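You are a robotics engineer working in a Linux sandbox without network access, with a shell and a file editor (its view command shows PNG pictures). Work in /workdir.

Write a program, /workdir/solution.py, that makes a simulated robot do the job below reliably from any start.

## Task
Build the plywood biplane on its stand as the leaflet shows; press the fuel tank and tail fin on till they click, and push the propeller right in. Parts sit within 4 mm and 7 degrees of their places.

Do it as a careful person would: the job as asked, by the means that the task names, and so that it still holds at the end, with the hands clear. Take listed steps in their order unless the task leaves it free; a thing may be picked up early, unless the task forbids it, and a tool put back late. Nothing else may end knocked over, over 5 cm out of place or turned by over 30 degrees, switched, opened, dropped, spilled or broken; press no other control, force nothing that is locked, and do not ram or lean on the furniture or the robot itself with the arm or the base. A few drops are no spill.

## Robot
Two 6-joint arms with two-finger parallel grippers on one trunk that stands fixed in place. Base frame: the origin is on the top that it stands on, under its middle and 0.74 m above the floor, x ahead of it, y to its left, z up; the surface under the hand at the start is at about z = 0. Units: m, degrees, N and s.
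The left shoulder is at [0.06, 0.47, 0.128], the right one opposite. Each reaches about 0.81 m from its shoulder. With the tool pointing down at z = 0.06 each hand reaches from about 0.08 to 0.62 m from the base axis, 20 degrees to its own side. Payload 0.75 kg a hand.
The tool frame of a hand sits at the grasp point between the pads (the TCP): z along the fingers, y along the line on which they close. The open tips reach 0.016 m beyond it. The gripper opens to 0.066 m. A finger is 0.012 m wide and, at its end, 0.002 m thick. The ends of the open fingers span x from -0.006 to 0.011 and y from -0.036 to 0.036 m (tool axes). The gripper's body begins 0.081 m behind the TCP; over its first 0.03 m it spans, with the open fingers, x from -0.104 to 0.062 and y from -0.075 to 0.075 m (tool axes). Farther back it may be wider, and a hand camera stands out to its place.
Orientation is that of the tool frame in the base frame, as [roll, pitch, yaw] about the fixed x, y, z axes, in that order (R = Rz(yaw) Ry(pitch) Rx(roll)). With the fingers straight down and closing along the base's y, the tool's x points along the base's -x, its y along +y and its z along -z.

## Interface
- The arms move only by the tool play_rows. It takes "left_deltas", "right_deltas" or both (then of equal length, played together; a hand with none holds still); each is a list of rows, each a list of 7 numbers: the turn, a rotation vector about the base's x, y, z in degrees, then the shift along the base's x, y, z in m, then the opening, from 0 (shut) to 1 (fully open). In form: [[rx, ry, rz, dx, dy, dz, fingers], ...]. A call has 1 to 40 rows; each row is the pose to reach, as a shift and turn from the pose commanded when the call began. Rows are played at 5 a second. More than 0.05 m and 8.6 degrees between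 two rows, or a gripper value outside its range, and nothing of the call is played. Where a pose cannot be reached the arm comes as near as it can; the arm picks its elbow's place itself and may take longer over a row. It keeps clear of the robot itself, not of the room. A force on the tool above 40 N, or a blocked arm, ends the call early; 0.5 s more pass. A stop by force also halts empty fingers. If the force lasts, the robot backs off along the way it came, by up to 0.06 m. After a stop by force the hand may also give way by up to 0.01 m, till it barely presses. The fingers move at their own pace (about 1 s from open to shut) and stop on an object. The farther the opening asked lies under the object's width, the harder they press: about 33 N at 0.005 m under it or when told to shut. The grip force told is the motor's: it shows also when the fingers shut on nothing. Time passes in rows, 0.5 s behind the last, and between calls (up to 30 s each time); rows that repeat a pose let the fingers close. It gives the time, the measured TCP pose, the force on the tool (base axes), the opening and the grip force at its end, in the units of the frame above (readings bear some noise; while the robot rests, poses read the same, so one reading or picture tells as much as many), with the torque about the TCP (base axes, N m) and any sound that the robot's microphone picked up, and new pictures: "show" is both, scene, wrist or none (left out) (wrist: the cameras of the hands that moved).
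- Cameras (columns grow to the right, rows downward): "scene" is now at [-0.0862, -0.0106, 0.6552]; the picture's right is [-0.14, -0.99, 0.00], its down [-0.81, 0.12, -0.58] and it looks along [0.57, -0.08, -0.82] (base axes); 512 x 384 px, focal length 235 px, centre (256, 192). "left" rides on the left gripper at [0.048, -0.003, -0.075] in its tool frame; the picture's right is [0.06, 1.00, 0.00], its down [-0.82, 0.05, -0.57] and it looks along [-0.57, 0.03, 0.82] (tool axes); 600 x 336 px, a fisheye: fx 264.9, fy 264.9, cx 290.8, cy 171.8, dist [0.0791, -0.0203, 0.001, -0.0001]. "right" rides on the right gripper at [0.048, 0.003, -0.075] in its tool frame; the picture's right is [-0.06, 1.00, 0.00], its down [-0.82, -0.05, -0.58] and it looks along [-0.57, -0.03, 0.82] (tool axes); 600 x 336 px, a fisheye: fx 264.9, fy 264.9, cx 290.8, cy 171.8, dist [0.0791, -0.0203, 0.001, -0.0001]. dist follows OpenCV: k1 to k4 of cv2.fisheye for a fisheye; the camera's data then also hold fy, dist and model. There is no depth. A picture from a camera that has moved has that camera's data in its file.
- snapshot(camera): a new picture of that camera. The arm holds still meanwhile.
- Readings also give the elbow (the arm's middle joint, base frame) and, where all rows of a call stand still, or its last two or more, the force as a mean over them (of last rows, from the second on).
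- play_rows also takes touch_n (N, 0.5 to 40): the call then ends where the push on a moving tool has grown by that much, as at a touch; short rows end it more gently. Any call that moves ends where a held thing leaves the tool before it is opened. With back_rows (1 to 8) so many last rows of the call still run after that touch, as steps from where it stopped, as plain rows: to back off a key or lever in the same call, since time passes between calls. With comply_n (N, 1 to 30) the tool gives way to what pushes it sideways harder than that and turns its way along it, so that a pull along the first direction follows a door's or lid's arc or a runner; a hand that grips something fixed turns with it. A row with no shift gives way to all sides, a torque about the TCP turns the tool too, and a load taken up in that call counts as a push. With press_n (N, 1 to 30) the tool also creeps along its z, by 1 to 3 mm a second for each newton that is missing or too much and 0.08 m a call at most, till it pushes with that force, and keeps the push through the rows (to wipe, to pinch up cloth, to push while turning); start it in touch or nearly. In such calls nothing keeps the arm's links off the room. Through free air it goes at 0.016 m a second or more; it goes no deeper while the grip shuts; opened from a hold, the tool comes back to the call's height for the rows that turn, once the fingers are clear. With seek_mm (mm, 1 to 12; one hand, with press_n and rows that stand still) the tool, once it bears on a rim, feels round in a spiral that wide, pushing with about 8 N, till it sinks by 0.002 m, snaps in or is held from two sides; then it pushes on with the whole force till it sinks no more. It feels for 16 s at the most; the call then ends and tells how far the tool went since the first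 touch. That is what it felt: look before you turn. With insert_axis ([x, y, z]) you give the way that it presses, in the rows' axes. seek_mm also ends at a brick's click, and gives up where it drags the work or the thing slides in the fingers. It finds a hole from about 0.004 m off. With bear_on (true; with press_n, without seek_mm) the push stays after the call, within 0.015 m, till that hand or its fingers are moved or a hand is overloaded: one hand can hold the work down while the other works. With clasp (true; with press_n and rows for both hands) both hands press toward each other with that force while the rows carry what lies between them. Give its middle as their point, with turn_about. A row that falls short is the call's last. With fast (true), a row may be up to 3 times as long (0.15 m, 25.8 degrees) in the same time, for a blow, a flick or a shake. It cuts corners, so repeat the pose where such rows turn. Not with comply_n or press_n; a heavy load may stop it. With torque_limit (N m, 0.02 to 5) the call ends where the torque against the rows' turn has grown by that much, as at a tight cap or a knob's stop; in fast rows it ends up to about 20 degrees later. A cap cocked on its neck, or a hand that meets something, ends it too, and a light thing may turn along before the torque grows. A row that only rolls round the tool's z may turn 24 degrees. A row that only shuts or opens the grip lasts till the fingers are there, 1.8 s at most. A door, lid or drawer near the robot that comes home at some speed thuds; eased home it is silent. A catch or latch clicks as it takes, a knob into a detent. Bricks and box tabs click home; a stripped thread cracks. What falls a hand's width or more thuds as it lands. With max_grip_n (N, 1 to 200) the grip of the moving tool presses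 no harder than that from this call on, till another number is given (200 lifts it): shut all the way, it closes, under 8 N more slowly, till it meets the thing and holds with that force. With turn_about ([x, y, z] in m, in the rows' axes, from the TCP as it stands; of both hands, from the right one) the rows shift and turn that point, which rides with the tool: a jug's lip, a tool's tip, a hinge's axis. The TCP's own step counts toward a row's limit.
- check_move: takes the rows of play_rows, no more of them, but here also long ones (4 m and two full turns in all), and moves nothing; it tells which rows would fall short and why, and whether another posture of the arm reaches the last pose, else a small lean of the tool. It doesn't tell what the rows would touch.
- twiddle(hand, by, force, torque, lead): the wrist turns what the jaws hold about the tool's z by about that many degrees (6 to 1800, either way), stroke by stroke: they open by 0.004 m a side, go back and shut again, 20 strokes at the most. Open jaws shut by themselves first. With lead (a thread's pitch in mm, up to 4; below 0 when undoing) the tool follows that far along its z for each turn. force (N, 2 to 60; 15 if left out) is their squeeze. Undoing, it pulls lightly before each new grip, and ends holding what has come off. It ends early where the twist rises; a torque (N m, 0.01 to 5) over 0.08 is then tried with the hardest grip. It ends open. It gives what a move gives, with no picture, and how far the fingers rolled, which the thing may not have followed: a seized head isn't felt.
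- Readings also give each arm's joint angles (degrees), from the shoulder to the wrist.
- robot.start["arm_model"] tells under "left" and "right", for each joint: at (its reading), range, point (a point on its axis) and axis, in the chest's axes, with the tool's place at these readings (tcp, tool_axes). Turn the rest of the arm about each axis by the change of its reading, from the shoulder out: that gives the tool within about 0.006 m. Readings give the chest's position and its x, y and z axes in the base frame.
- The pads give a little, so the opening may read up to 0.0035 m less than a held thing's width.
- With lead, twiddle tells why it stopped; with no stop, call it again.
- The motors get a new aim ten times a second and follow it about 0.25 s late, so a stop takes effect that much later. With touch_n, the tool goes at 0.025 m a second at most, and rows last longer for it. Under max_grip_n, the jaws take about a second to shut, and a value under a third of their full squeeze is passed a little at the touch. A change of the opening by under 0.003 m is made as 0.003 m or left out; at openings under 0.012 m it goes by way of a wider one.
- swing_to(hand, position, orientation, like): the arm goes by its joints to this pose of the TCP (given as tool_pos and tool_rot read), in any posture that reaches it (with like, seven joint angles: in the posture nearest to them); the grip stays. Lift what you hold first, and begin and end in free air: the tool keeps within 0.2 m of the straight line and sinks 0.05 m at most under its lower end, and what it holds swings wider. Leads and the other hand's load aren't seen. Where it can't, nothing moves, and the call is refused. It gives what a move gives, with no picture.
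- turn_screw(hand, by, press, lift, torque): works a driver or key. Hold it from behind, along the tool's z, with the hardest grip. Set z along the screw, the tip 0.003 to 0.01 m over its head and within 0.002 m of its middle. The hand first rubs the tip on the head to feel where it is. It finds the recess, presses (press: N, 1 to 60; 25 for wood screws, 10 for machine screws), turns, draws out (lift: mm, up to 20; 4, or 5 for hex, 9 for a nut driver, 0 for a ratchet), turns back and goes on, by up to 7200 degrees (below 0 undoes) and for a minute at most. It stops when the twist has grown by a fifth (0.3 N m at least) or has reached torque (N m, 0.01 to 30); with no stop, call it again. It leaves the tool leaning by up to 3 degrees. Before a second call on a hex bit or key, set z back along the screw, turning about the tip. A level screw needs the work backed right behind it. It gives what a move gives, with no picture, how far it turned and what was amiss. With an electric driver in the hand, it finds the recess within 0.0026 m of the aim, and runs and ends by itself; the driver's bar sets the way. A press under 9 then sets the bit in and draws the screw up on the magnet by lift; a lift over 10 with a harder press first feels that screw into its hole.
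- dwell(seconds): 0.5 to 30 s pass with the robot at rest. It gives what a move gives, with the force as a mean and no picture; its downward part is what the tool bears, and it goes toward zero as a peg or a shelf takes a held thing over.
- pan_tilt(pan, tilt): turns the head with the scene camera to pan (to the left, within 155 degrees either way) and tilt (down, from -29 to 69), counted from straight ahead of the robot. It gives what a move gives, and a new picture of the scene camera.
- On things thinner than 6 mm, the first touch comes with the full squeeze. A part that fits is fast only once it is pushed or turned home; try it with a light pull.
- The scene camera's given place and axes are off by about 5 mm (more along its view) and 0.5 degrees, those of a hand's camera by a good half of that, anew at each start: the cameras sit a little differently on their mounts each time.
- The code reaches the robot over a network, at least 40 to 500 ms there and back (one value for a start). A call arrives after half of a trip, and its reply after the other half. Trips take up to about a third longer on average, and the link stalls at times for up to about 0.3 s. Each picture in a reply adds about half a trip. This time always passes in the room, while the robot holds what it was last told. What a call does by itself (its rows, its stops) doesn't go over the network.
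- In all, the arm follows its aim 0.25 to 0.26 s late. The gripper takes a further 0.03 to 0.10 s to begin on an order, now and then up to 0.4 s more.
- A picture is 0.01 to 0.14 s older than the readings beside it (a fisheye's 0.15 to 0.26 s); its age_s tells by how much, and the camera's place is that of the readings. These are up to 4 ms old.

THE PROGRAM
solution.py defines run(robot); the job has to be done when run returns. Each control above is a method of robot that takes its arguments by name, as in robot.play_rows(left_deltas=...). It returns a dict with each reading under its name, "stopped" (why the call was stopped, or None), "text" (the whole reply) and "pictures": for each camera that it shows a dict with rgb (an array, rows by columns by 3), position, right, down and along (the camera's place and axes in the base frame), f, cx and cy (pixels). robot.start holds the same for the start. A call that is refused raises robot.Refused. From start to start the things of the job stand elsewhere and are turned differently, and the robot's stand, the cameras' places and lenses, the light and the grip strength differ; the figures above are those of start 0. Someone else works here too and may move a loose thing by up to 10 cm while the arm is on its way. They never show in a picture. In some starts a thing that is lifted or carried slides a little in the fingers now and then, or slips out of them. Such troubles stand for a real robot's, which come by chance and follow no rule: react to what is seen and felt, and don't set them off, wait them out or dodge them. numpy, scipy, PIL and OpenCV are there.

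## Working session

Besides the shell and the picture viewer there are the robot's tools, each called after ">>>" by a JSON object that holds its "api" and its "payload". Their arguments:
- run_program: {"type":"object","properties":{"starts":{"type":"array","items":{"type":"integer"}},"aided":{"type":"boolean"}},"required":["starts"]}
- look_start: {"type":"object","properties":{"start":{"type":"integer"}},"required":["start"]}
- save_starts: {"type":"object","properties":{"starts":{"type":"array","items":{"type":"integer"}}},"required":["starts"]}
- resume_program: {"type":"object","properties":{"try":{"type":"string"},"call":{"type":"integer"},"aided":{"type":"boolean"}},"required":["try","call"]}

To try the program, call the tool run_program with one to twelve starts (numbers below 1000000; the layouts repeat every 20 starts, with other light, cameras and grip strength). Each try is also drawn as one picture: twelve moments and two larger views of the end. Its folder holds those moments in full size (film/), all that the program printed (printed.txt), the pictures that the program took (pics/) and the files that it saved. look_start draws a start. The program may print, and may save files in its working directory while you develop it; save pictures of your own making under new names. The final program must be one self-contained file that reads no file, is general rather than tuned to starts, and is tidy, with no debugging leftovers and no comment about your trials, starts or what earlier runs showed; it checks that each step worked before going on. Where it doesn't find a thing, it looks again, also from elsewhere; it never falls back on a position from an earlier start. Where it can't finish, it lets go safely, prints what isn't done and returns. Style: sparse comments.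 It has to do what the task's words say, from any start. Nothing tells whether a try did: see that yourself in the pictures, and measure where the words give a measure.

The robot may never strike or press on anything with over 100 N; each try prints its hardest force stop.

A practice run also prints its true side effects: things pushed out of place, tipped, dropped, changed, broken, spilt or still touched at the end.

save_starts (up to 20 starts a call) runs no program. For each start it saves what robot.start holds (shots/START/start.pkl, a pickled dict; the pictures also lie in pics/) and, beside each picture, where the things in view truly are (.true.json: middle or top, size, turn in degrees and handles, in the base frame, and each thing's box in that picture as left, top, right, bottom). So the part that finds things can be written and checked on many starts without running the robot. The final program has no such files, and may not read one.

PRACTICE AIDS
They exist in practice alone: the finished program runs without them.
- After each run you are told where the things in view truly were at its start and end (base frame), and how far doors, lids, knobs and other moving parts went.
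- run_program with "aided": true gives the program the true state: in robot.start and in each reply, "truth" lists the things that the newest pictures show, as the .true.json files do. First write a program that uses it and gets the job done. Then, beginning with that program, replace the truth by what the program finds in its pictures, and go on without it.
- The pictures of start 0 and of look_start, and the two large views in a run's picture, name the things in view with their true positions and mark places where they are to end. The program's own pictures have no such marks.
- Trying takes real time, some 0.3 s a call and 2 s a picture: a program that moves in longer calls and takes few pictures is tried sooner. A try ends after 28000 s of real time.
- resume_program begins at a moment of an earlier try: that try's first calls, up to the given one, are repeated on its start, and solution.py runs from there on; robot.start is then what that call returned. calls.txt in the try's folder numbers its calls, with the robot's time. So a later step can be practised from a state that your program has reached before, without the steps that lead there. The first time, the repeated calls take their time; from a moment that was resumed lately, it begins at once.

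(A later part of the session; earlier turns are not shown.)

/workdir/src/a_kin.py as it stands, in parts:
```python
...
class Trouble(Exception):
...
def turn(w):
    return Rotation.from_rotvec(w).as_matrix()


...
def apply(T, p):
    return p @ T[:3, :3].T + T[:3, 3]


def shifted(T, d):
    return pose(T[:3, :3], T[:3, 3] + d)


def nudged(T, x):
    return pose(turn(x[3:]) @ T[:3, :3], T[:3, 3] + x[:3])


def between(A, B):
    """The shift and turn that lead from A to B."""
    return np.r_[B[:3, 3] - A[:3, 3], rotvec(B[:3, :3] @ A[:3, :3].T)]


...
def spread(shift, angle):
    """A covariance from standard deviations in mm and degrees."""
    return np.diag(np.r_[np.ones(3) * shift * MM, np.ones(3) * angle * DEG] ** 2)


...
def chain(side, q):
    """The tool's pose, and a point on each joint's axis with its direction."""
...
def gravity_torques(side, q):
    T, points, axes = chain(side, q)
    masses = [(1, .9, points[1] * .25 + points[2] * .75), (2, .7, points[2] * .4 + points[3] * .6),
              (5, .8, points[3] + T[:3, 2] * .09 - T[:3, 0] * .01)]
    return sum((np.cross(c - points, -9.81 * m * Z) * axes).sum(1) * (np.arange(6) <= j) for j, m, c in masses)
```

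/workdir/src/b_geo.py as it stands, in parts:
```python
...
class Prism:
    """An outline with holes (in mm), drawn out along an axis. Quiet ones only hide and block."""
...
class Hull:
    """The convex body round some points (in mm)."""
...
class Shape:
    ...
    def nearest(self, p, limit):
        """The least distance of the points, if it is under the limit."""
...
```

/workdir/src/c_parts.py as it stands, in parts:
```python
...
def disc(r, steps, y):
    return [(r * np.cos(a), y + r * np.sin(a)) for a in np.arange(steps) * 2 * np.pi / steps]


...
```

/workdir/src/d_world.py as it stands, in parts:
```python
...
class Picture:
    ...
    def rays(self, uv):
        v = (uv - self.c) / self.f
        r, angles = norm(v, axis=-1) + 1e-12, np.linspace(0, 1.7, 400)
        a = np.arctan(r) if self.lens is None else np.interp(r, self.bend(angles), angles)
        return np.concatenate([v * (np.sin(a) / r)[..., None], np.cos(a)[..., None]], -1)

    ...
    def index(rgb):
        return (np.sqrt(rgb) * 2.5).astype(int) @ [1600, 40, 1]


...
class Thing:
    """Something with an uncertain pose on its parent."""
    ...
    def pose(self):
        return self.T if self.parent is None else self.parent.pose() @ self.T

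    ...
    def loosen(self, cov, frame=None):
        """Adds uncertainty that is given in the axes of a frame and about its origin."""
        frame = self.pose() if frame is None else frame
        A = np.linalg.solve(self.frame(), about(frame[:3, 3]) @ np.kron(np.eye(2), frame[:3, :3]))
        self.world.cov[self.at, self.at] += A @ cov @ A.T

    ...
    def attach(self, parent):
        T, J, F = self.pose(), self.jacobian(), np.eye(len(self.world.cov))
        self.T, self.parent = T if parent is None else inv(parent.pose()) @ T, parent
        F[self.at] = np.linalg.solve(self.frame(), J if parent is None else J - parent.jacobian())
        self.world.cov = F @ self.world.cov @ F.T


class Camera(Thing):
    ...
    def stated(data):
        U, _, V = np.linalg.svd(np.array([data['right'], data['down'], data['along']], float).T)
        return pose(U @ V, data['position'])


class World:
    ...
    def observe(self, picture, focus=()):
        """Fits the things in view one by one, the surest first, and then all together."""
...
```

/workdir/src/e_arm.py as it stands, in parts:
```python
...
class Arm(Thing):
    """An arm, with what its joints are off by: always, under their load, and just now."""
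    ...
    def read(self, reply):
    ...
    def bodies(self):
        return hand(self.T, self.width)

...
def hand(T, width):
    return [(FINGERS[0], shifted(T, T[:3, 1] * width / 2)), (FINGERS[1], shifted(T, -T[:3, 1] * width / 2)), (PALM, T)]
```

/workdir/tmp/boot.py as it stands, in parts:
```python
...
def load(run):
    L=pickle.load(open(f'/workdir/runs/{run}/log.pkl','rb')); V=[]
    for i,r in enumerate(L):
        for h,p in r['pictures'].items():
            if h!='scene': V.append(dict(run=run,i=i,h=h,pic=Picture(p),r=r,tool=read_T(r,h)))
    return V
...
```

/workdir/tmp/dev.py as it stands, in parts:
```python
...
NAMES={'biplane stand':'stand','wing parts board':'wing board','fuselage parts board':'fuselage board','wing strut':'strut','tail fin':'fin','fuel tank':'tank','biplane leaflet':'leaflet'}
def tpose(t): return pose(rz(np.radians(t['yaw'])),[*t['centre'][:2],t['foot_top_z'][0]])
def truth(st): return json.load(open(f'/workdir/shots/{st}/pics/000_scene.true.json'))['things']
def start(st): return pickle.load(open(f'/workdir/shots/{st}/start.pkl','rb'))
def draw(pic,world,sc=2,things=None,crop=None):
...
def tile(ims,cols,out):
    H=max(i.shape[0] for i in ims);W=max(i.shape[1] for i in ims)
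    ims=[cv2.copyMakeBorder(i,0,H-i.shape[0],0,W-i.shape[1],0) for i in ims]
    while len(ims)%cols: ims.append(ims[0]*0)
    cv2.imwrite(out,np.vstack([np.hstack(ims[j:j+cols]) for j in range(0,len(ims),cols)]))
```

View /workdir/tmp/o.png

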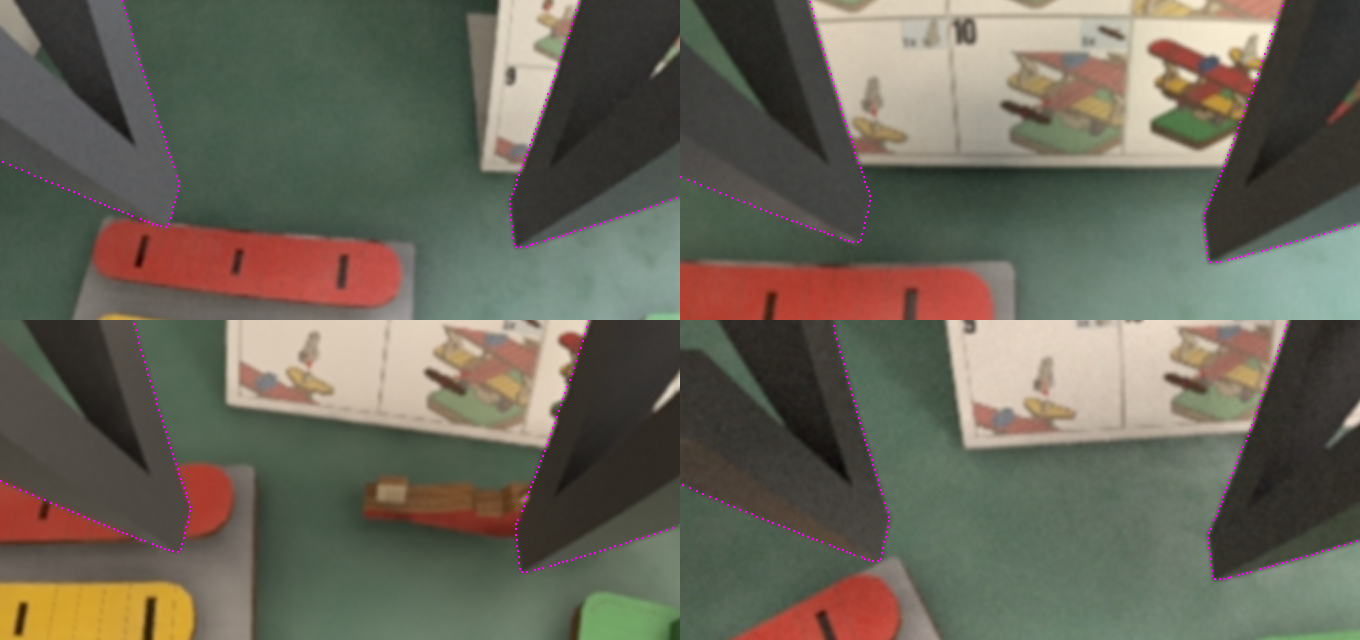

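```bash
cd /workdir/tmp; export OMP_NUM_THREADS=1; cat > s1.py <<'E'
from dev import *
L=pickle.load(open('/workdir/runs/007_start0/log.pkl','rb')); print(L[11].keys()); print(L[11]['text'][:300]); print({k:v for k,v in L[0]['pictures']['left'].items() if k!='rgb'})
L=pickle.load(open('/workdir/runs/004_start0/log.pkl','rb')); print(type(L),len(L),type(L[0]), L[0] if not isinstance(L[0],dict) else L[0].keys())
ims=[start(s)['pictures']['scene']['rgb'][...,::-1].copy() for s in(2,5,10,16,17,18)]; tile(ims,3,'o.png')
print([(round(t['centre'][0],2),round(t['centre'][1],2),t['yaw']) for s in range(20) for t in truth(s) if 'leaflet' in t['name']])
print([start(s)['head pan, tilt'] for s in range(8)])
E
python s1.py
```

```text
dict_keys(['stopped', 'text', 'taken', 'truth', 'pictures'])
taken
{'position': array([0.2 , 0.25, 0.21]), 'right': array([-0.06,  1.  , -0.01]), 'down': array([0.81, 0.06, 0.58]), 'along': array([ 0.58,  0.03, -0.81]), 'f': 264.9, 'cx': 290.8, 'cy': 171.8, 'fy': 264.9, 'dist': array([ 0.08, -0.02,  0.  , -0.  ]), 'model': 'fisheye', 'age_s': 0.236}
<class 'list'> 96 <class 'tuple'> ('right', array([0.93, 0.14, 1.49, 0.  , 1.51, 0.93]), {'stopped': None, 'text': "t: 2.0\nleft_tool_pos: [0.3266, 0.1337, 0.2158]\nleft_tool_rot: [179.0, -0.8, 179.8]\nleft_contact_force: [1.9, -2.9, 1.6]\nleft_mean force: [2.86, -3.07, 1.92]\nleft_torque: [0.1, 0.03, 0.06]\nleft_width: 0.066\nleft_finger_force: 0.0\nleft_joint angles: [51.6, 14.8, 0.0, 72.8, 0.0, 93.7, 51.3]\nleft_elbow: [0.1431, 0.3651, 0.403]\nright_tool_pos: [0.3008, -0.1495, 0.1915]\nright_tool_rot: [-178.9, -0.7, -179.9]\nright_contact_force: [5.1, 5.2, 2.9]\nright_mean force: [4.7, 5.55, 2.83]\nright_torque: [-0.11, 0.04, 0.13]\nright_width: 0.066\nright_finger_force: 0.0\nright_joint angles: [53.1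, 9.1, 0.0, 85.4, 0.0, 86.8, 53.0]\nright_elbow: [0.1238, -0.385, 0.4151]\nright joints allow a turn about the tool's z of: [120.0, -220.0]\nchest position: [-0.0002, 0.0002, 0.128]\nchest axes: [[1.0, 0.0, 0.0], [0.0, 1.0, 0.0], [0.0, 0.0, 1.0]]\nhead pan, tilt: [-8.1, 54.7]", 't': 2.0, 'left_tool_pos': [0.3266, 0.1337, 0.2158], 'left_tool_rot': [179.0, -0.8, 179.8], 'left_contact_force': [1.9, -2.9, 1.6], 'left_mean force': [2.86, -3.07, 1.92], 'left_torque': [0.1, 0.03, 0.06], 'left_width': 0.066, 'left_finger_force': 0.0, 'left_joint angles': [51.6, 14.8, 0.0, 72.8, 0.0, 93.7, 51.3], 'left_elbow': [0.1431, 0.3651, 0.403], 'right_tool_pos': [0.3008, -0.1495, 0.1915], 'right_tool_rot': [-178.9, -0.7, -179.9], 'right_contact_force': [5.1, 5.2, 2.9], 'right_mean force': [4.7, 5.55, 2.83], 'right_torque': [-0.11, 0.04, 0.13], 'right_width': 0.066, 'right_finger_force': 0.0, 'right_joint angles': [53.1, 9.1, 0.0, 85.4, 0.0, 86.8, 53.0], 'right_elbow': [0.1238, -0.385, 0.4151], "right joints allow a turn about the tool's z of": [120.0, -220.0], 'chest position': [-0.0002, 0.0002, 0.128], 'chest axes': [[1.0, 0.0, 0.0], [0.0, 1.0, 0.0], [0.0, 0.0, 1.0]], 'head pan, tilt': [-8.1, 54.7], 'pictures': {}})
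[(0.53, -0.04, -93.0), (0.6, 0.05, -93.0), (0.52, 0.1, -93.0), (0.55, 0.08, -92.0), (0.57, -0.01, -89.0), (0.58, 0.05, -86.0), (0.6, 0.07, -95.0), (0.6, 0.09, -92.0), (0.58, -0.01, -80.0), (0.59, -0.08, -86.0), (0.58, -0.01, -89.0), (0.52, -0.04, -86.0), (0.59, 0.09, -96.0), (0.56, -0.05, -92.0), (0.6, 0.09, -83.0), (0.54, 0.0, -96.0), (0.6, 0.09, -88.0), (0.61, 0.04, -89.0), (0.6, 0.15, -93.0), (0.62, -0.03, -88.0)]
[[-8.1, 54.7], [3.7, 51.4], [6.7, 61.7], [1.6, 54.9], [-7.7, 65.1], [5.5, 57.2], [6.7, 63.6], [8.6, 53.3]]
```

View /workdir/tmp/o.png

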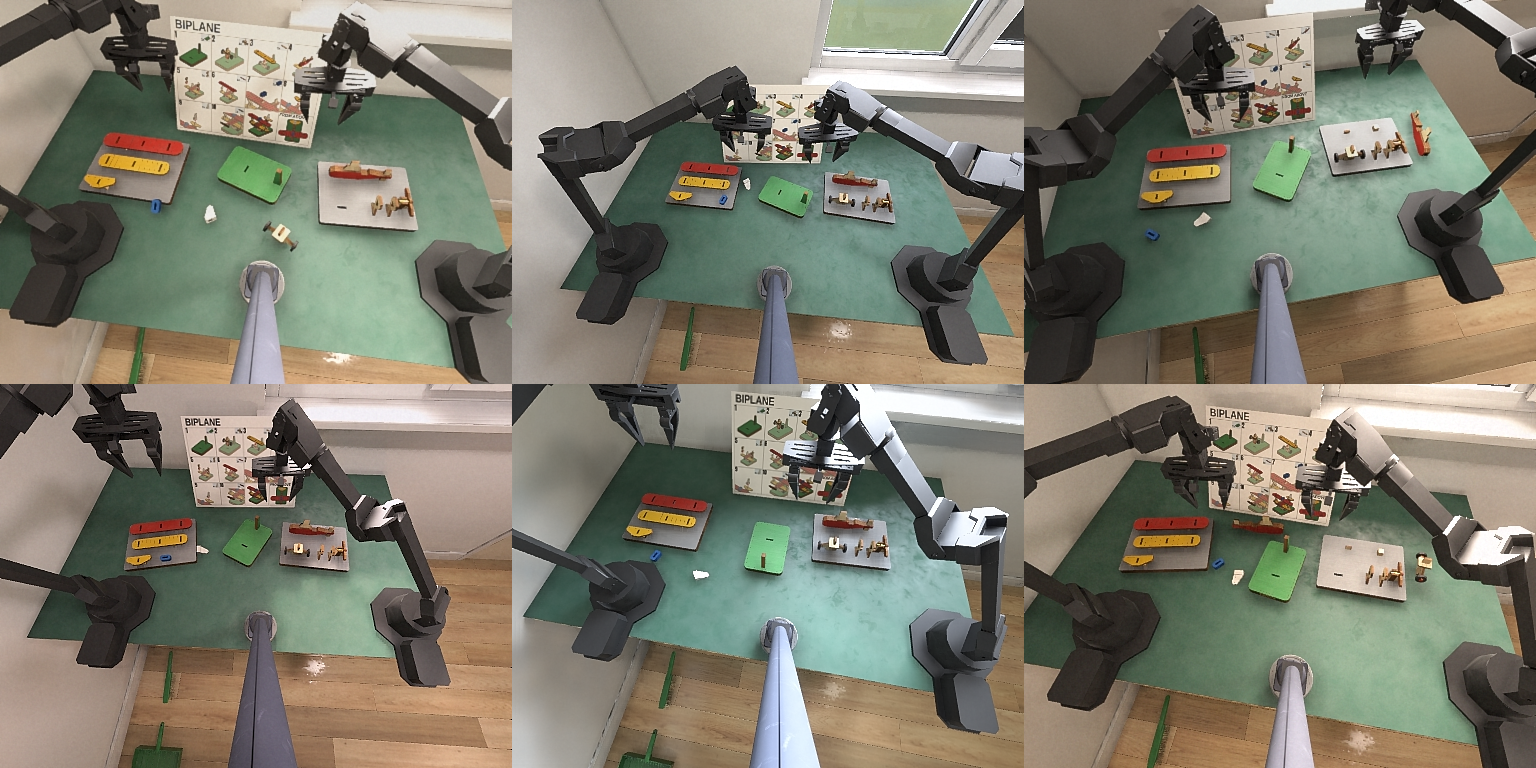

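```bash
cd /workdir/tmp; export OMP_NUM_THREADS=1; cat > s2.py <<'E'
from dev import *
for st,pts in((5,[(560-512,288),(655-512,142),(900-512,140),(1008-512,335),(775-512-18,282),(775-512+18,282),(665-512,250)]),(16,[(28,637-384),(128,469-384)]),(17,[(524-512,617-384),(632-512,445-384)]),(2,[(95,72)])):
    S=start(st); w=World(); c=Camera(w,'camera',Camera.stated(S['pictures']['scene']),spread(5,.5)); p=Picture(S['pictures']['scene'],c); d=p.rays(np.array(pts,float))@c.T[:3,:3].T
    print(st,(c.T[:3,3]-d*c.T[2,3]/d[:,2:])[:,:2].round(3).tolist())
L=pickle.load(open('/workdir/runs/004_start0/log.pkl','rb')); w=World(); A={h:Arm(w,h,start(0)) for h in('left','right')}; R=[]
for h,q,r in L:
    a=A[h]; q0=a.q.copy(); a.read(r); R.append(np.r_[np.degrees(q-a.q),np.sign(a.q-q0)*(abs(a.q-q0)>.004),a.load])
R=np.array(R)
for j in range(6):
    m=R[:,6+j]!=0; A_=np.c_[np.ones(m.sum()),R[m,6+j],R[m,12+j]]; x=np.linalg.lstsq(A_,R[m,j],rcond=None)[0]; print(j,m.sum(),x.round(3),np.std(A_@x-R[m,j]).round(2),R[:,12+j].min().round(2),R[:,12+j].max().round(2))
E
python s2.py
```

```text
5 [[-0.072, 0.631], [0.553, 0.598], [0.677, -0.548], [-0.064, -0.637], [0.001, 0.047], [0.011, -0.061], [0.068, 0.362]]
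16 [[-0.065, 0.727], [0.713, 0.66]]
17 [[-0.08, 0.747], [0.689, 0.755]]
2 [[0.676, 0.691]]
0 56 [-0.01  0.19  0.  ] 0.16 0.0 0.0
1 47 [-0.17  0.45 -0.12] 0.17 2.62 6.02
2 54 [ 0.94  0.41 -0.42] 0.22 3.19 3.75
3 59 [0.02 0.12 0.23] 0.12 -0.09 0.11
4 56 [ 0.03  0.02 -1.63] 0.21 -0.11 0.18
5 51 [-0.01  0.18 -2.77] 0.23 -0.01 0.01
```

```bash
cd /workdir/src; cat > f_rig.py <<'E'
from e_arm import *
# ---------------------------------------------------------------- moving

WIDEST = .066
SAG = np.array([0, -.145, -.15, 0, 0, 0]) * DEG
FRICTION = np.array([.3, .6, .5, .25, .25, .35]) * DEG
PARKED = np.array([45, -25, 110, 0, 92, 45]) * DEG
POLE = Shape(Hull([(x - .4 * z * .3, y, z) for x, y in disc(52, 8, 0) for z in (0, 600)], 'grey'), step=30 * MM)
FOOT = Shape(Prism('z', 0, 22, [disc(108, 8, 0)], 'dark', 'dark', True), Prism('z', 0, 190, [disc(72, 8, 0)], 'dark', 'dark', True), step=30 * MM)
FIXTURES = [(POLE, pose())] + [(FOOT, pose(p=s * [1, 1, 0])) for s in SHOULDER.values()]


def limbs(side, q):
    """Centres of balls, 45 mm in radius, along the arm."""
    T, points, _ = chain(side, q)
    u = np.linspace(0, 1, 7)[:, None]
    return np.vstack([points[1] + (points[2] - points[1]) * u[3:], points[2] + (points[3] - points[2]) * u[1:], points[3] + T[:3, 2] * .05])


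def reachable(q, slack=0.):
    return bool((q > LOWEST - slack).all() and (q < HIGHEST + slack).all())


class Rig:
    def __init__(self, robot):
        self.robot, self.world, self.wall = robot, World(), .55
        self.arms = [Arm(self.world, side, robot.start) for side in ('left', 'right')]
        self.head = Camera(self.world, 'head', Camera.stated(robot.start['pictures']['scene']), spread(5, .5))
        for arm in self.arms:
            arm.command, arm.opening, arm.trim = None, arm.width, np.zeros(6)

    def other(self, arm):
        return self.arms[arm is self.arms[0]]

    def call(self, control, **arguments):
        reply = getattr(self.robot, control)(**arguments)
        for arm in self.arms:
            if arm.side + '_tool_pos' in reply:
                arm.read(reply)
        return reply

    def look(self, camera, *focus):
        name = camera.parent.side if camera.parent else 'scene'
        data = self.call('snapshot', camera=name)['pictures'][name]
        picture = Picture(data, camera)
        self.world.observe(picture, focus)
        return picture

    def aim(self, arm, q):
        """The joint angles to command so that the arm truly comes to rest at q."""
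        load = gravity_torques(arm.side, q)
        return q - arm.error[:6] - arm.error[6:12] * load - arm.error[12:] + SAG * load + arm.trim

    def anchor(self, arm):
        """Gives the arm a known command where it stands."""
        T = fk(arm.side, self.aim(arm, arm.q + arm.bias))
        self.call('swing_to', hand=arm.side, position=T[:3, 3].tolist(),
                  orientation=Rotation.from_matrix(T[:3, :3]).as_euler('xyz', degrees=True).tolist())
        arm.command = T

    def play(self, arm, poses, **options):
        """Commands these poses in turn. Returns the last reply; its 'stopped' tells why it ended early."""
        rows, last = [], arm.command
        for T in poses:
            d = between(last, T)
            n = int(max(norm(d[:3]) / .048, norm(d[3:]) / (8.3 * DEG))) + 1
            rows += [nudged(last, d * (k + 1) / n) for k in range(n)]
            last = T
        for k in range(0, len(rows), 40):
            deltas = [[*(d[3:] / DEG), *d[:3], arm.opening / WIDEST] for d in (between(arm.command, T) for T in rows[k:k + 40])]
            reply = self.call('play_rows', **{arm.side + '_deltas': np.array(deltas).tolist()}, show='none', **options)
            arm.command = rows[k:k + 40][-1]
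            if reply['stopped']:
                arm.command = arm.tool
                break
            if any('out of reach' in key for key in reply):
                self.anchor(arm)
                reply['stopped'] = 'out of reach'
                break
        return reply

    def fingers(self, arm, opening):
        arm.opening = min(opening, WIDEST)
        for _ in range(3):
            width = arm.width
            self.play(arm, [arm.command] * 3)
            if abs(arm.width - arm.opening) < 1.5 * MM or abs(arm.width - width) < .3 * MM:
                break

    def glide(self, arm, T, speed=.02, shake=1.3, tail=12, **options):
        """A straight move to a true pose. A fading shake keeps the joints from sticking."""
        start, d = arm.pose(), between(arm.pose(), T)
        n = int(max(norm(d[:3]), norm(d[3:]) * .1) / speed * 5) + 1
        poses = []
        for k in range(n + tail):
            fade = min(1, (n + tail - 1 - k) / max(tail, 1))
            q = self.aim(arm, ik(arm.side, nudged(start, d * min(1, (k + 1) / n))))
            poses.append(fk(arm.side, q + FRICTION * shake * fade * (-1) ** (k // 2)))
        return self.play(arm, poses, **options)

    def settle(self, arm, T, point, tolerance, tries=4):
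        """Brings a point (given where it is to be) to rest within the tolerance."""
        for _ in range(tries):
            if self.glide(arm, T, tail=16)['stopped']:
                return False
            miss = ik(arm.side, T) - arm.q - arm.bias
            arm.trim = np.clip(arm.trim + .5 * miss, -.6 * DEG, .6 * DEG)
            if norm(apply(arm.pose() @ inv(T), point) - point) < tolerance and norm(between(arm.pose(), T)[3:]) < .7 * DEG:
                break
        return True

    def room(self, arm, q, obstacles, limit, width=None, load=None, partner=None):
        """The least gap, up to the limit, between an arm with its load and all else."""
        T, balls = fk(arm.side, q), limbs(arm.side, q)
        own = hand(T, arm.width if width is None else width) + ([(load[0], T @ load[1])] if load else [])
        corners = np.vstack([apply(B, s.corners) for s, B in own])
        limit = min(limit, corners[:, 2].min(), balls[:, 2].min() - .045, self.wall - corners[:, 1].max(), self.wall - .045 - balls[:, 1].max())
        if partner is not None:
            far = limbs(self.other(arm).side, partner)
            limit = min(limit, norm(balls[:, None] - far, axis=2).min() - .09, norm(corners[:, None] - far, axis=2).min() - .045)
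        for shape, B in obstacles:
            if shape.hi[2] > .1 or shape is PALM:
                limit = min(limit, shape.nearest(apply(inv(B), balls), limit + .045) - .045)
        return gap(own, obstacles + FIXTURES, limit)

    def route(self, arm, goal):
        """Joint angles from here to the goal that keep clear of everything."""
        other = self.other(arm)
        obstacles, load = self.world.bodies(arm, arm.held), arm.held and (arm.held.shape, arm.held.T)
        start = arm.q + arm.bias

        def room(q, limit):
            return self.room(arm, q, obstacles, limit, load=load, partner=other.q)

        def steps(a, b):
            d = between(fk(arm.side, a), fk(arm.side, b))
            n = int(max(norm(d[:3]) / .02, abs(b - a).max() / (4 * DEG))) + 1
            return [a + (b - a) * (k + 1) / n for k in range(n)]

        ends = [(fk(arm.side, q), room(q, .02)) for q in (start, goal)]

        def free(path, margin):
            for k in np.random.default_rng(0).permutation(len(path)):
                T = fk(arm.side, path[k])
                need = min(margin, *(g - 2 * MM + .12 * norm(between(E, T) * [1, 1, 1, .1, .1, .1]) for E, g in ends))
                if room(path[k], need) < need:
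                    return False
            return True

        def raised(q, height):
            higher = ik(arm.side, shifted(fk(arm.side, q), Z * height))
            return higher if reachable(higher) and abs(higher - q).max() < 50 * DEG else q - np.array([0, 2.2, -.7, 0, 0, 0]) * height

        rng = np.random.default_rng(1)
        plans = [[]] + [[raised(start, a), raised(goal, b)] for h in (.03, .06, .1, .15, .2) for a, b in ((h, 0), (0, h), (h, h))]
        for _ in range(60):
            via = np.clip((start + goal) / 2 + rng.normal(size=6) * [.3, .3, .4, .3, .4, .7] - [0, .3, 0, 0, 0, 0], LOWEST, HIGHEST)
            plans.append([raised(start, rng.uniform(0, .1)), via, raised(goal, rng.uniform(0, .1))])
        for margin in (.025, .012):
            for vias in plans:
                nodes = [start, *vias, goal]
                path = [q for a, b in zip(nodes, nodes[1:]) for q in steps(a, b)]
                if all(reachable(q, 8 * DEG) for q in vias) and free(path, margin):
                    return path
        raise Trouble('no free way for the %s arm' % arm.side)

    def travel(self, arm, T):
        if arm.command is None:
            self.anchor(arm)
        path = self.route(arm, ik(arm.side, T))
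        rows = path[:3] + path[3:-4:2] + path[3:][-4:] + path[-1:] * 2
        stopped = self.play(arm, [fk(arm.side, self.aim(arm, q)) for q in rows])['stopped']
        if stopped:
            raise Trouble('the %s arm was stopped: %s' % (arm.side, stopped))

    def park(self, arm):
        q = PARKED * (1 if arm.side == 'right' else [-1, 1, 1, 1, 1, -1])
        if abs(arm.q + arm.bias - q).max() > 6 * DEG:
            self.travel(arm, fk(arm.side, q))
E
cat > g_plan.py <<'E'
from f_rig import *
# ---------------------------------------------------------------- grips

PAD = np.array([4, 0, 12]) * MM
HALF_TURN = pose(rz(np.pi))


class Part:
    """Where a part goes on the stand, which way and how far it slides on, and where it can be gripped.

    A grip is (axis along which the fingers close, width, middle). Only those under 'seat' are used to fit it.
    """

    def __init__(self, place, depth, mouth, seat, carry=(), way=-Z, alike=(pose(),), lean=45):
        self.place, self.depth, self.mouth = pose(p=np.array(place) * MM), depth * MM, np.array(mouth) * MM
        self.seat, self.carry, self.way, self.alike, self.lean = list(seat), list(carry), way, alike, lean


def wing_grips(chord, reach):
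    return [(Y, chord, (s * x, 0, 3)) for x in reach for s in (1, -1)] + [(Z, 6, (x, s * (chord / 2 - 7), 3)) for x in (-50, 50) for s in (1, -1)]


BOTH_WAYS = pose(), HALF_TURN
PARTS = {
    'undercarriage': Part((0, -26, 8), 12, (0, 0, 0), [(X, 6, (0, 0, 60))],
                          [(X, 30, (0, 0, 49)), (Y, 36, (0, 0, 49)), (Y, 6, (0, 0, 17)), (Y, 6, (24, 0, 30)), (Y, 6, (-24, 0, 30))], alike=BOTH_WAYS),
    'lower wing': Part((0, -26, 60), 19, (0, 0, 0), [(Y, 42, (0, 0, 3))], wing_grips(42, (30, 60)), alike=BOTH_WAYS),
    'fuselage': Part((0, 2.9, 66), 13, (0, -28.9, 0), [(X, 6, (0, -28.9, 48))], [(X, 18.5, (0, y, 18)) for y in (-62, -29, 5, 32)]),
    'strut': Part((78, -26, 60), 6, (0, 0, 0), [(X, 6, (0, 0, 54))], [(Y, 36, (0, 0, 53)), (X, 6, (0, 0, 32)), (Y, 36, (0, 0, 11))], alike=BOTH_WAYS),
    'upper wing': Part((0, -26, 118), 18, (0, 0, 0), [(Y, 48, (0, 0, 3))], wing_grips(48, (30, 60)), alike=BOTH_WAYS),
    'tank': Part((0, -26, 124), 12, (0, 0, 0), [(X, 20, (0, 0, 7.5)), (Y, 36, (0, 0, 7.5))],
                 [(X, 20, (0, 9, 6.4)), (X, 20, (0, -9, 6.4)), (Z, 12.8, (0, 12, 6.4)), (Z, 12.8, (0, -12, 6.4))],
                 alike=[A @ B for A in BOTH_WAYS for B in (pose(), pose(ry(np.pi), (0, 0, 12.8 * MM)))]),
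    'tailplane': Part((0, 71, 91.7), 18, (0, 0, 0), [(Y, 34, (0, 0, 5))], [(Z, 6, (x, 9, 3)) for x in (-28, 28)]),
    'fin': Part((0, 72.2, 97.7), 12, (0, -1.2, 0), [(X, 6, (0, 0, 20)), (Y, 28, (0, -1.2, 7.5))], [(X, 16, (0, -1.2, 6.5)), (X, 6, (0, 7, 33))]),
    'propeller': Part((0, -75, 75), 22, (0, 17, 10), [(Y, 6, (x, -8.5, 10)) for x in (-19, 19)],
                      [(Y, 6, (x, -8.5, 10)) for x in (-32, 32)] + [(Z, 16, (x, -8.5, 10)) for x in (-22, 22)], way=Y,
                      alike=(pose(), pose(ry(np.pi), (0, 0, 20 * MM))), lean=90),
}


class Grip:
    def __init__(self, axis, width, middle, approach, flip):
        R = np.c_[np.cross(axis, approach) * flip, axis * flip, approach]
        self.width, self.middle = width * MM, np.array(middle) * MM
        self.T = pose(R, self.middle - R @ PAD)


def grips(name, sites, lean=180):
    found = []
    for axis, width, middle in sites:
        first = -Z if axis is not Z else X
        for angle in np.arange(-165, 181, 15):
            for flip in (1, -1) if abs(angle) <= lean else ():
                grip = Grip(axis, width, middle, turn(axis * angle * DEG) @ first, flip)
                if gap(hand(grip.T, grip.width + 5 * MM), [(SHAPES[name], pose())], 1.5 * MM) >= 1.5 * MM:
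                    found.append(grip)
    return found
E
cat > ../tmp/rec.py <<'E'
import pickle, time, atexit
class Rec:
    """Records all calls and replies (dev only)."""
    def __init__(s,robot): s.r=robot; s.start=robot.start; s.Refused=robot.Refused; s.f=open('calls.pkl','wb'); pickle.dump(('start',{},robot.start),s.f); s.n=0; s.truth=robot.start.get('truth')
    def __getattr__(s,k):
        def f(**kw):
            r=getattr(s.r,k)(**kw); s.n+=1; s.last=r; pickle.dump((k,kw,r),s.f); s.f.flush()
            if r.get('truth'): s.truth=r['truth']
            return r
        return f
def load(run):
    f=open(f'/workdir/runs/{run}/calls.pkl','rb'); out=[]
    while True:
        try: out.append(pickle.load(f))
        except EOFError: return out
def extra(r): return ' | '.join(l for l in r['text'].split('\n') if not l.startswith(('left_','right_','chest','head','t:','left joints','right joints')))
E
cat > ../solution.py <<'E'
import sys; sys.path[:0]=['/workdir/src','/workdir/tmp']
from dev import *
from g_plan import *
from rec import *
def run(robot):
    robot=Rec(robot); rig=Rig(robot); w=rig.world; T={}
    for t in robot.truth:
        n=NAMES.get(t['name'],t['name']); T[n]=Thing(w,n,tpose(t)@pose(rz(np.pi*0)),spread(np.array([2,2,.2]),np.array([.2,.2,1])))
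    T['leaflet'].marks=lambda c:[]
    for a in rig.arms: w.observe(Picture(robot.start['pictures'][a.side],a.camera))
    L,R=rig.arms; rig.park(L); a=R; uc=T['undercarriage']; part=PARTS['undercarriage']; S=T['stand']
    best=min(((abs(g.T[0,2])+abs(g.T[2,0]+.26)+.1*abs(ik('right',uc.pose()@g.T)[5])+.1*abs(ik('right',S.pose()@part.place@s@g.T)[5]),i,g,s) for i,g in enumerate(grips('undercarriage',part.seat,45)) for s in part.alike
        if reachable(ik('right',uc.pose()@g.T)) and reachable(ik('right',shifted(S.pose()@part.place@s@g.T,Z*.04)))),key=lambda c:c[0])
    _,_,g,s=best; print(g.T)
    back=lambda d:uc.pose()@g.T@pose(p=[0,0,-d])
    rig.travel(a,back(.06)); rig.look(a.camera,uc); rig.fingers(a,.026); rig.glide(a,back(.025)); rig.look(a.camera,uc)
    rig.settle(a,back(0),apply(back(0),PAD),.001); rig.look(a.camera,uc); print('miss',between(a.pose(),back(0))*1e3)
    rig.fingers(a,0); print('width',a.width)
    uc.attach(a); a.held=uc; uc.loosen(spread(1.5,3)); rig.glide(a,shifted(a.pose(),Z*.04),tail=0)
    goal=lambda h:shifted(S.pose()@part.place@s,Z*(h+part.depth))
    tool=lambda h:goal(h)@inv(uc.T)
    rig.travel(a,tool(.03)); pic=rig.look(a.camera,uc,S); d=between(g.T,inv(uc.T)); print('in hand',d[:3]*1e3,d[3:]/DEG,uc.fit.support); ims=[draw(pic,w,1.5)]
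    def rel(): d=between(pose(),inv(goal(0))@uc.pose()); return np.r_[d[:3]*1e3,d[3:]/DEG]
    for k in range(8):
        rig.settle(a,tool(.005),goal(.005)[:3,3],.0005,tries=1); r0=rel(); pic=rig.look(a.camera,uc,S); print('hover',r0,rel())
    ims.append(draw(pic,w,1.5))
    for k in range(2):
        rig.settle(a,tool(.003),goal(.003)[:3,3],.0005); rig.look(a.camera,uc,S); print('start',rel(),a.force)
        r=rig.play(a,[a.command]*5,press_n=10,seek_mm=3,insert_axis=[0,0,-1]); print(r['t'],extra(r),rel(),a.force); pic=rig.look(a.camera,uc,S); print(rel()); ims.append(draw(pic,w,1.5))
        rig.play(a,[a.command]*2); print('rest',rel(),a.force)
        r=rig.play(a,[shifted(a.command,Z*.004*k) for k in range(7)]); print('up',rel(),between(a.tool,a.command)*1e3); rig.anchor(a)
    tile(ims,2,'o.png')
E
cd /workdir/tmp; python -c "
from dev import *
from g_plan import *
t=time.time()
for n,p in PARTS.items(): print(n,len(grips(n,p.seat,p.lean)),len(grips(n,p.seat+p.carry)))
print(time.time()-t, fk('right',PARKED)[:3,3])"
```

```text
undercarriage 14 100
lower wing 14 308
fuselage 14 171
strut 14 192
upper wing 12 300
tank 28 288
tailplane 14 144
fin 20 133
propeller 32 232
0.6721506118774414 [ 0.23 -0.3   0.25]
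```

>>> {"api": "run_program", "payload": {"starts": [0], "aided": true}}

```text
start 0: the program ran to its end; ended at 160 s after 54 calls; force stops 0; side effects: plane legs is still touched; picture: runs/009_start0/film.png
truly, at the start (base frame, m): biplane stand middle [0.252, -0.013, 0.041], turned 118.0 degrees; undercarriage middle [0.281, -0.161, 0.036], turned 176.0 degrees; lower wing middle [0.276, 0.263, 0.028], turned -91.0 degrees; fuselage middle [0.289, -0.547, 0.035], turned -94.0 degrees; wing strut middle [0.246, -0.377, 0.036], turned -93.0 degrees; wing strut middle [0.244, -0.415, 0.036], turned -93.0 degrees; upper wing middle [0.349, 0.262, 0.028], turned -91.0 degrees; tailplane middle [0.206, 0.336, 0.028], turned -91.0 degrees; propeller middle [0.258, -0.452, 0.043], turned -3.0 degrees; fuel tank middle [0.135, 0.202, 0.007], turned 89.0 degrees; tail fin middle [0.203, 0.177, 0.038], turned -1.0 degrees; wing parts board middle [0.281, 0.263, 0.013], turned -91.0 degrees; biplane leaflet middle [0.534, -0.045, 0.133], turned -93.0 degrees; fuselage parts board middle [0.293, -0.363, 0.025], turned -93.0 degrees
truly, at the end (base frame, m): biplane stand middle [0.252, -0.013, 0.041], turned 118.0 degrees; undercarriage middle [0.261, 0.0, 0.059], turned 117.0 degrees; lower wing middle [0.276, 0.263, 0.028], turned -91.0 degrees; fuselage middle [0.289, -0.547, 0.035], turned -94.0 degrees; wing strut middle [0.246, -0.377, 0.036], turned -93.0 degrees; wing strut middle [0.244, -0.415, 0.036], turned -93.0 degrees; upper wing middle [0.349, 0.262, 0.028], turned -91.0 degrees; tailplane middle [0.206, 0.336, 0.028], turned -91.0 degrees; propeller middle [0.258, -0.452, 0.043], turned -3.0 degrees; fuel tank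 middle [0.135, 0.202, 0.007], turned 89.0 degrees; tail fin middle [0.203, 0.177, 0.038], turned -1.0 degrees; wing parts board middle [0.281, 0.263, 0.013], turned -91.0 degrees; biplane leaflet middle [0.534, -0.045, 0.133], turned -93.0 degrees; fuselage parts board middle [0.293, -0.363, 0.025], turned -93.0 degrees
[[ 0.    1.    0.    0.  ]
 [ 0.97  0.   -0.26 -0.  ]
 [-0.26  0.   -0.97  0.07]
 [ 0.    0.    0.    1.  ]]
miss [-0.43 -0.48 -1.51 -1.09  3.97 -0.97]
width 0.0048
in hand [ 0.01 -0.2   1.45] [ 0.1  -0.18  0.11] 0.8988598492185051
hover [ 0.89 -0.98  6.24 -0.18 -0.1  -0.17] [ 0.7  -1.16  6.18 -0.15 -0.15 -0.09]
hover [-0.83  1.43  4.33  0.23 -0.02 -0.12] [-0.98  1.53  4.29  0.25 -0.02 -0.13]
hover [-0.47  0.06  4.68  0.03  0.15 -0.09] [-0.38 -0.04  4.8   0.02  0.12 -0.06]
hover [-0.86  0.25  5.21  0.12  0.13  0.04] [-0.77  0.34  5.22  0.18  0.07  0.06]
hover [ 0.96 -1.28  4.49 -0.21 -0.16  0.3 ] [ 0.73 -1.32  4.28 -0.19 -0.15  0.28]
hover [-0.45 -0.37  5.31  0.1  -0.02 -0.14] [-0.35 -0.17  5.16  0.16 -0.06 -0.11]
hover [ 0.33  1.32  3.98  0.15  0.04 -0.04] [ 0.5   1.18  4.27  0.12 -0.   -0.06]
hover [-0.43  0.59  3.36  0.    0.18  0.18] [-0.6   0.33  3.46 -0.04  0.21  0.28]
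start [-1.33  0.52  3.35  0.    0.24 -0.05] [-1.1 -0.4 -1.4]
117.1 the right tool went since the first touch: [-0.0007, 0.0012, -0.0019] | the left upper arm leant on something, up to 22 N [ 4.7  -4.09 -2.1  -2.16 -0.78 -0.78] [-0.9 -7.3 12.4]
[ 4.42 -4.26 -1.9  -2.15 -0.81 -0.86]
rest [ 4.82 -4.52 -1.9  -2.24 -0.91 -0.83] [-1.5 -7.4 11.6]
up [ 6.16  5.05  3.2  -0.11  0.01 -0.71] [  8.69  -0.11  38.52  29.93 -11.51  10.31]
start [ 1.52 -1.01  2.74 -0.09 -0.19  0.12] [ 0.9  5.2 -0.4]
155.7 the right tool went since the first touch: [-0.0003, 0.0002, -0.0018] | the left upper arm leant on something, up to 21 N [ 3.2  -4.05 -4.26 -2.15 -0.69 -0.53] [ -1.1 -10.8  11.7]
[ 3.12 -4.26 -3.93 -2.19 -0.72 -0.28]
rest [ 3.16 -4.39 -3.93 -2.19 -0.72 -0.29] [ -1.  -10.3  12.2]
up [ 7.24  9.35 -0.02 -0.01  0.14 -0.01] [ 13.51   0.86  41.45  30.47 -11.91   6.09]
```

View /workdir/runs/009_start0/o.png

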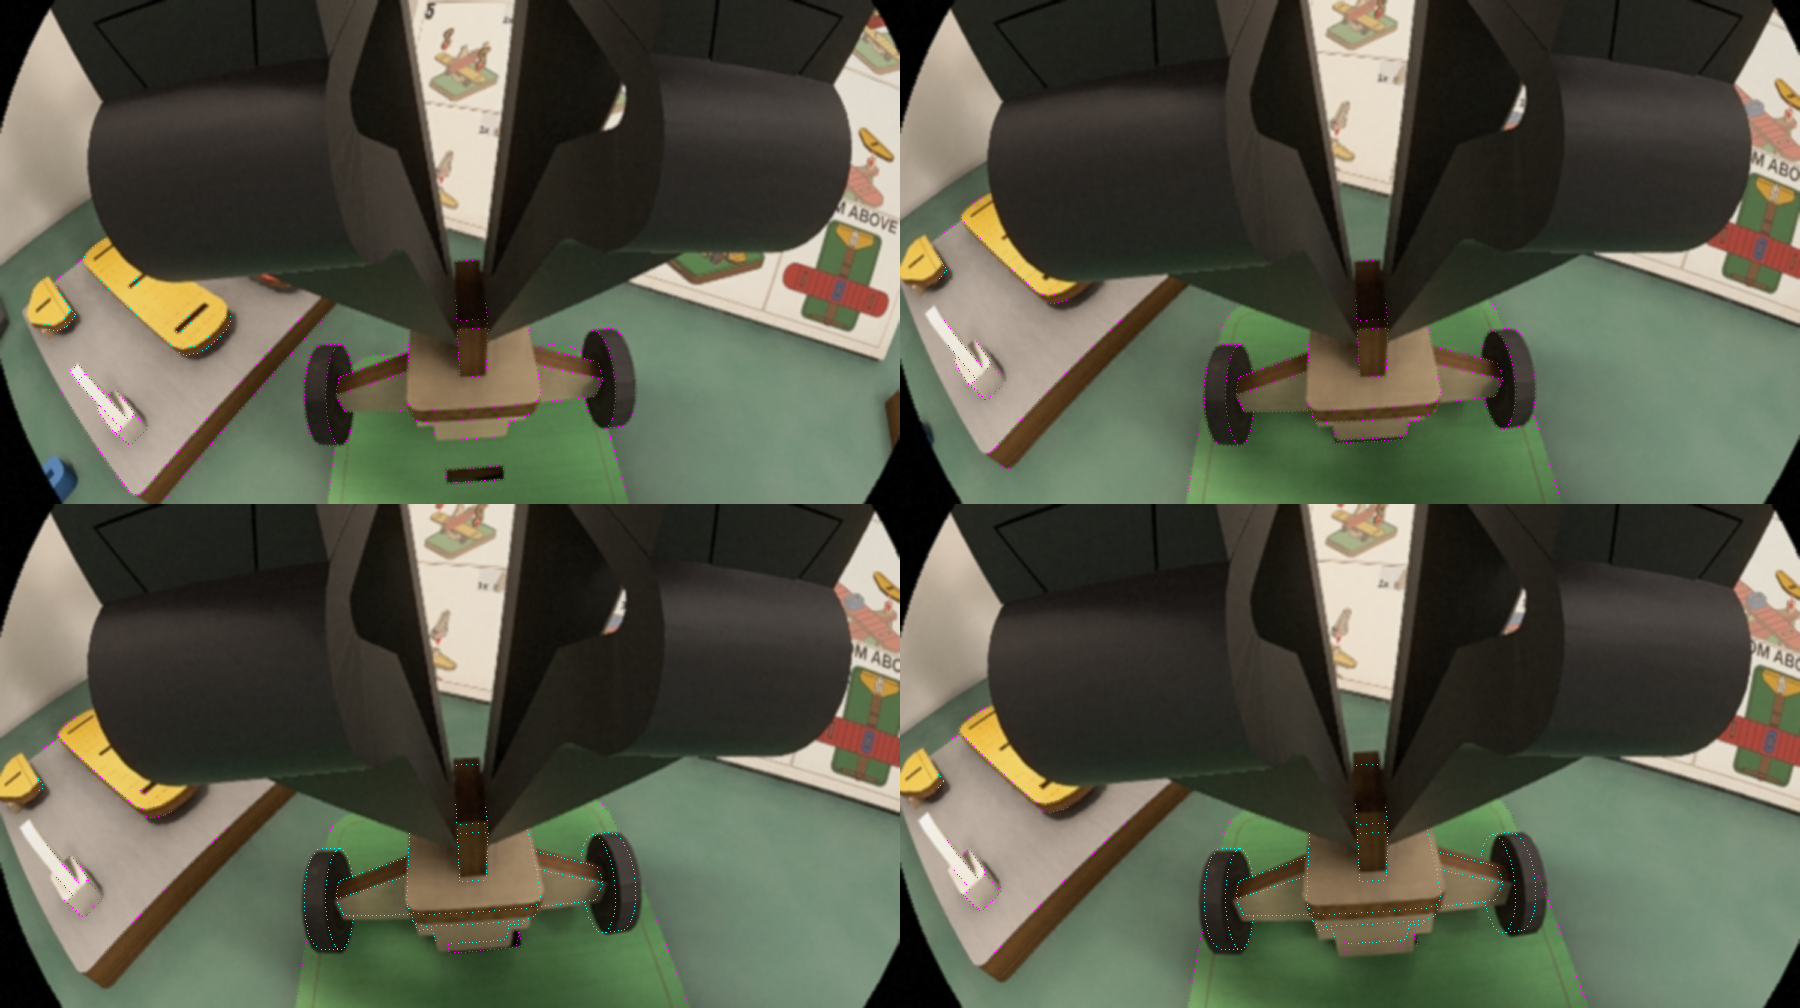

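```bash
cd /workdir/tmp; python -c "
from rec import *
C=load('009_start0')
for i,(k,kw,r) in enumerate(C):
    if i in(1,2,3,4) or 38<i<47: print(i,k,r.get('t'),r.get('left_elbow'),r.get('right_tool_pos'),r.get('right_width'),extra(r)[:200],[t['centre'] for t in r.get('truth',[]) if t['name']=='undercarriage'] if k=='snapshot' else '')
"
```

```text
1 swing_to 1.1 [0.1431, 0.3651, 0.403] [0.3624, -0.2059, 0.2163] 0.066  
2 play_rows 5.6 [0.012, 0.5192, 0.426] [0.3625, -0.2059, 0.2163] 0.066 the left upper arm leant on something, up to 25 N 
3 swing_to 6.4 [0.012, 0.5192, 0.426] [0.3625, -0.2059, 0.2163] 0.066 the left upper arm leant on something, up to 28 N 
4 play_rows 12.9 [0.012, 0.5192, 0.426] [0.2821, -0.174, 0.1352] 0.066 the left upper arm leant on something, up to 27 N 
39 snapshot None None None None taken [[0.275, -0.002, 0.059]]
40 play_rows 117.1 [0.012, 0.5192, 0.426] [0.2733, 0.0068, 0.0934] 0.0048 the right tool went since the first touch: [-0.0007, 0.0012, -0.0019] | the left upper arm leant on something, up to 22 N 
41 snapshot None None None None taken [[0.275, 0.003, 0.056]]
42 play_rows 118.3 [0.012, 0.5192, 0.426] [0.2733, 0.0071, 0.0934] 0.0048 the left upper arm leant on something, up to 17 N 
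43 play_rows 120.3 [0.012, 0.5192, 0.426] [0.2663, 0.006, 0.0984] 0.0048 the left upper arm leant on something, up to 19 N 
44 swing_to 121.1 [0.012, 0.5192, 0.426] [0.2666, 0.0068, 0.0992] 0.0048 the left upper arm leant on something, up to 17 N 
45 play_rows 125.5 [0.012, 0.5192, 0.426] [0.2742, 0.0041, 0.0983] 0.0048 the left upper arm leant on something, up to 19 N 
46 play_rows 129.5 [0.012, 0.5192, 0.426] [0.2728, 0.0038, 0.0995] 0.0048 the left upper arm leant on something, up to 19 N 
```

```bash
cd /workdir/tmp; export OMP_NUM_THREADS=1; cat > s3.py <<'E'
from dev import *
L=pickle.load(open('/workdir/runs/004_start0/log.pkl','rb')); w=World(); A={h:Arm(w,h,start(0)) for h in('left','right')}; R=[]
for h,q,r in L:
    a=A[h]; a.read(r); J=np.c_[np.cross(a.axes,a.T[:3,3]-a.points),a.axes].T
    tau=J.T@np.r_[r[h+'_contact_force'],r[h+'_torque']]; R.append(np.r_[q-a.q,tau,a.load])
R=np.array(R)
for j in range(6):
    A_=np.c_[R[:,j],R[:,12+j]*(j>0),np.ones(len(R))*0]; x=np.linalg.lstsq(A_,R[:,6+j],rcond=None)[0]; print(j,x.round(3),np.std(A_@x-R[:,6+j]).round(2),np.std(R[:,6+j]).round(2),np.degrees(np.std(R[:,j])).round(2))
from rec import load
C=load('009_start0'); a=Arm(w,'right',C[0][2])
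for i in(38,40,42,43):
    r=C[i][2]; a.read(r); J=np.c_[np.cross(a.axes,a.T[:3,3]-a.points),a.axes].T; print(np.degrees(a.q),J.T@np.r_[r['right_contact_force'],r['right_torque']],a.load)
E
python s3.py
```

```text
0 [-25.63   0.     0.  ] 0.2 0.23 0.27
1 [-120.23   -0.3     0.  ] 0.4 1.07 0.51
2 [-120.62   -0.32    0.  ] 0.64 1.17 0.47
3 [-58.75   0.7    0.  ] 0.17 0.25 0.17
4 [-32.48  -1.65   0.  ] 0.33 0.34 0.22
5 [-11.72  -1.09   0.  ] 0.06 0.09 0.29
[ 69.61  26.29  79.11 -11.74  62.96  40.97] [ 0.42  0.82  0.75  0.11  0.27 -0.03] [ 0.    7.64  3.67  0.17  0.19 -0.  ]
[ 70.22  26.2   80.77 -13.2   59.5   43.45] [-1.24 -5.81 -1.76 -0.65  1.3   0.02] [ 0.    7.63  3.66  0.18  0.21 -0.  ]
[ 70.22  26.17  80.85 -13.21  59.32  43.47] [-0.96 -5.4  -1.43 -0.51  1.35  0.02] [ 0.    7.63  3.66  0.18  0.21 -0.  ]
[ 70.66  26.52  78.83 -11.99  63.13  42.67] [-0.47  1.3   3.16  0.13  1.82  0.07] [ 0.    7.66  3.67  0.17  0.19 -0.  ]
```

```bash
cd /workdir; sed -i 's/^PARKED = .*/PARKED = np.array([28, -8, 97, 0, 91, 28]) * DEG/; s/World(), .55/World(), .54/' src/f_rig.py; python - <<'E'
s=open('solution.py').read()
i=s.index("    for k in range(8):")
s=s[:i]+'''    def seq(h0,h1,n,amp,per,tail=0,head=0,off=np.zeros(3)):
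        P=[]
        for k in range(head+n+tail):
            h=h0+(h1-h0)*np.clip((k-head+1)/n,0,1); f=min(1,(head+n+tail-1-k)/tail) if tail else 1
            P.append(fk('right',rig.aim(a,ik('right',shifted(tool(h),off)))+FRICTION*amp*f*(-1)**(k//per)))
        return rig.play(a,P+P[-1:]*0)
    rng=np.random.default_rng(0)
    for amp,per,n in((1,2,16),(1.5,2,16),(1,2,36),(1.5,2,36),(1.5,1,36),(2.5,1,36),(1,3,36)):
        E=[]
        for k in range(5):
            rig.play(a,[fk('right',rig.aim(a,ik('right',tool(.025))+rng.normal(size=6)*.5*DEG))]*2); seq(.012,.012,2,amp,per,tail=n); E.append(rel()-[0,0,12,0,0,0])
        print(amp,per,n,np.mean(E,0),np.std(E,0))
    for amp,per in((1.2,2),(0,2),(2,1)):
        for k in range(7):
            rig.settle(a,tool(.004),goal(.004)[:3,3],.001,tries=2); rig.look(a.camera,uc,S); r0=rel()
            seq(.003,-.004,26,amp,per,tail=8); r1=rel(); r2=''
            if r1[2]<-1.5: seq(-.004,-.009,8,1.2,2,tail=8); rig.look(a.camera,uc,S); r2=rel()
            print(amp,r0[:3],r1[[0,1,2,5]],r2); rig.glide(a,tool(.004),tail=0)
'''
s=s.replace("    uc.attach(a);","    uc.doubt=lambda:(spread(1.5,3),apply0(a))\n    uc.attach(a);").replace("def run","apply0=lambda a:a.pose()@pose(p=PAD)\ndef run")
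open('solution.py','w').write(s)
E
```

```text
(no output)
```

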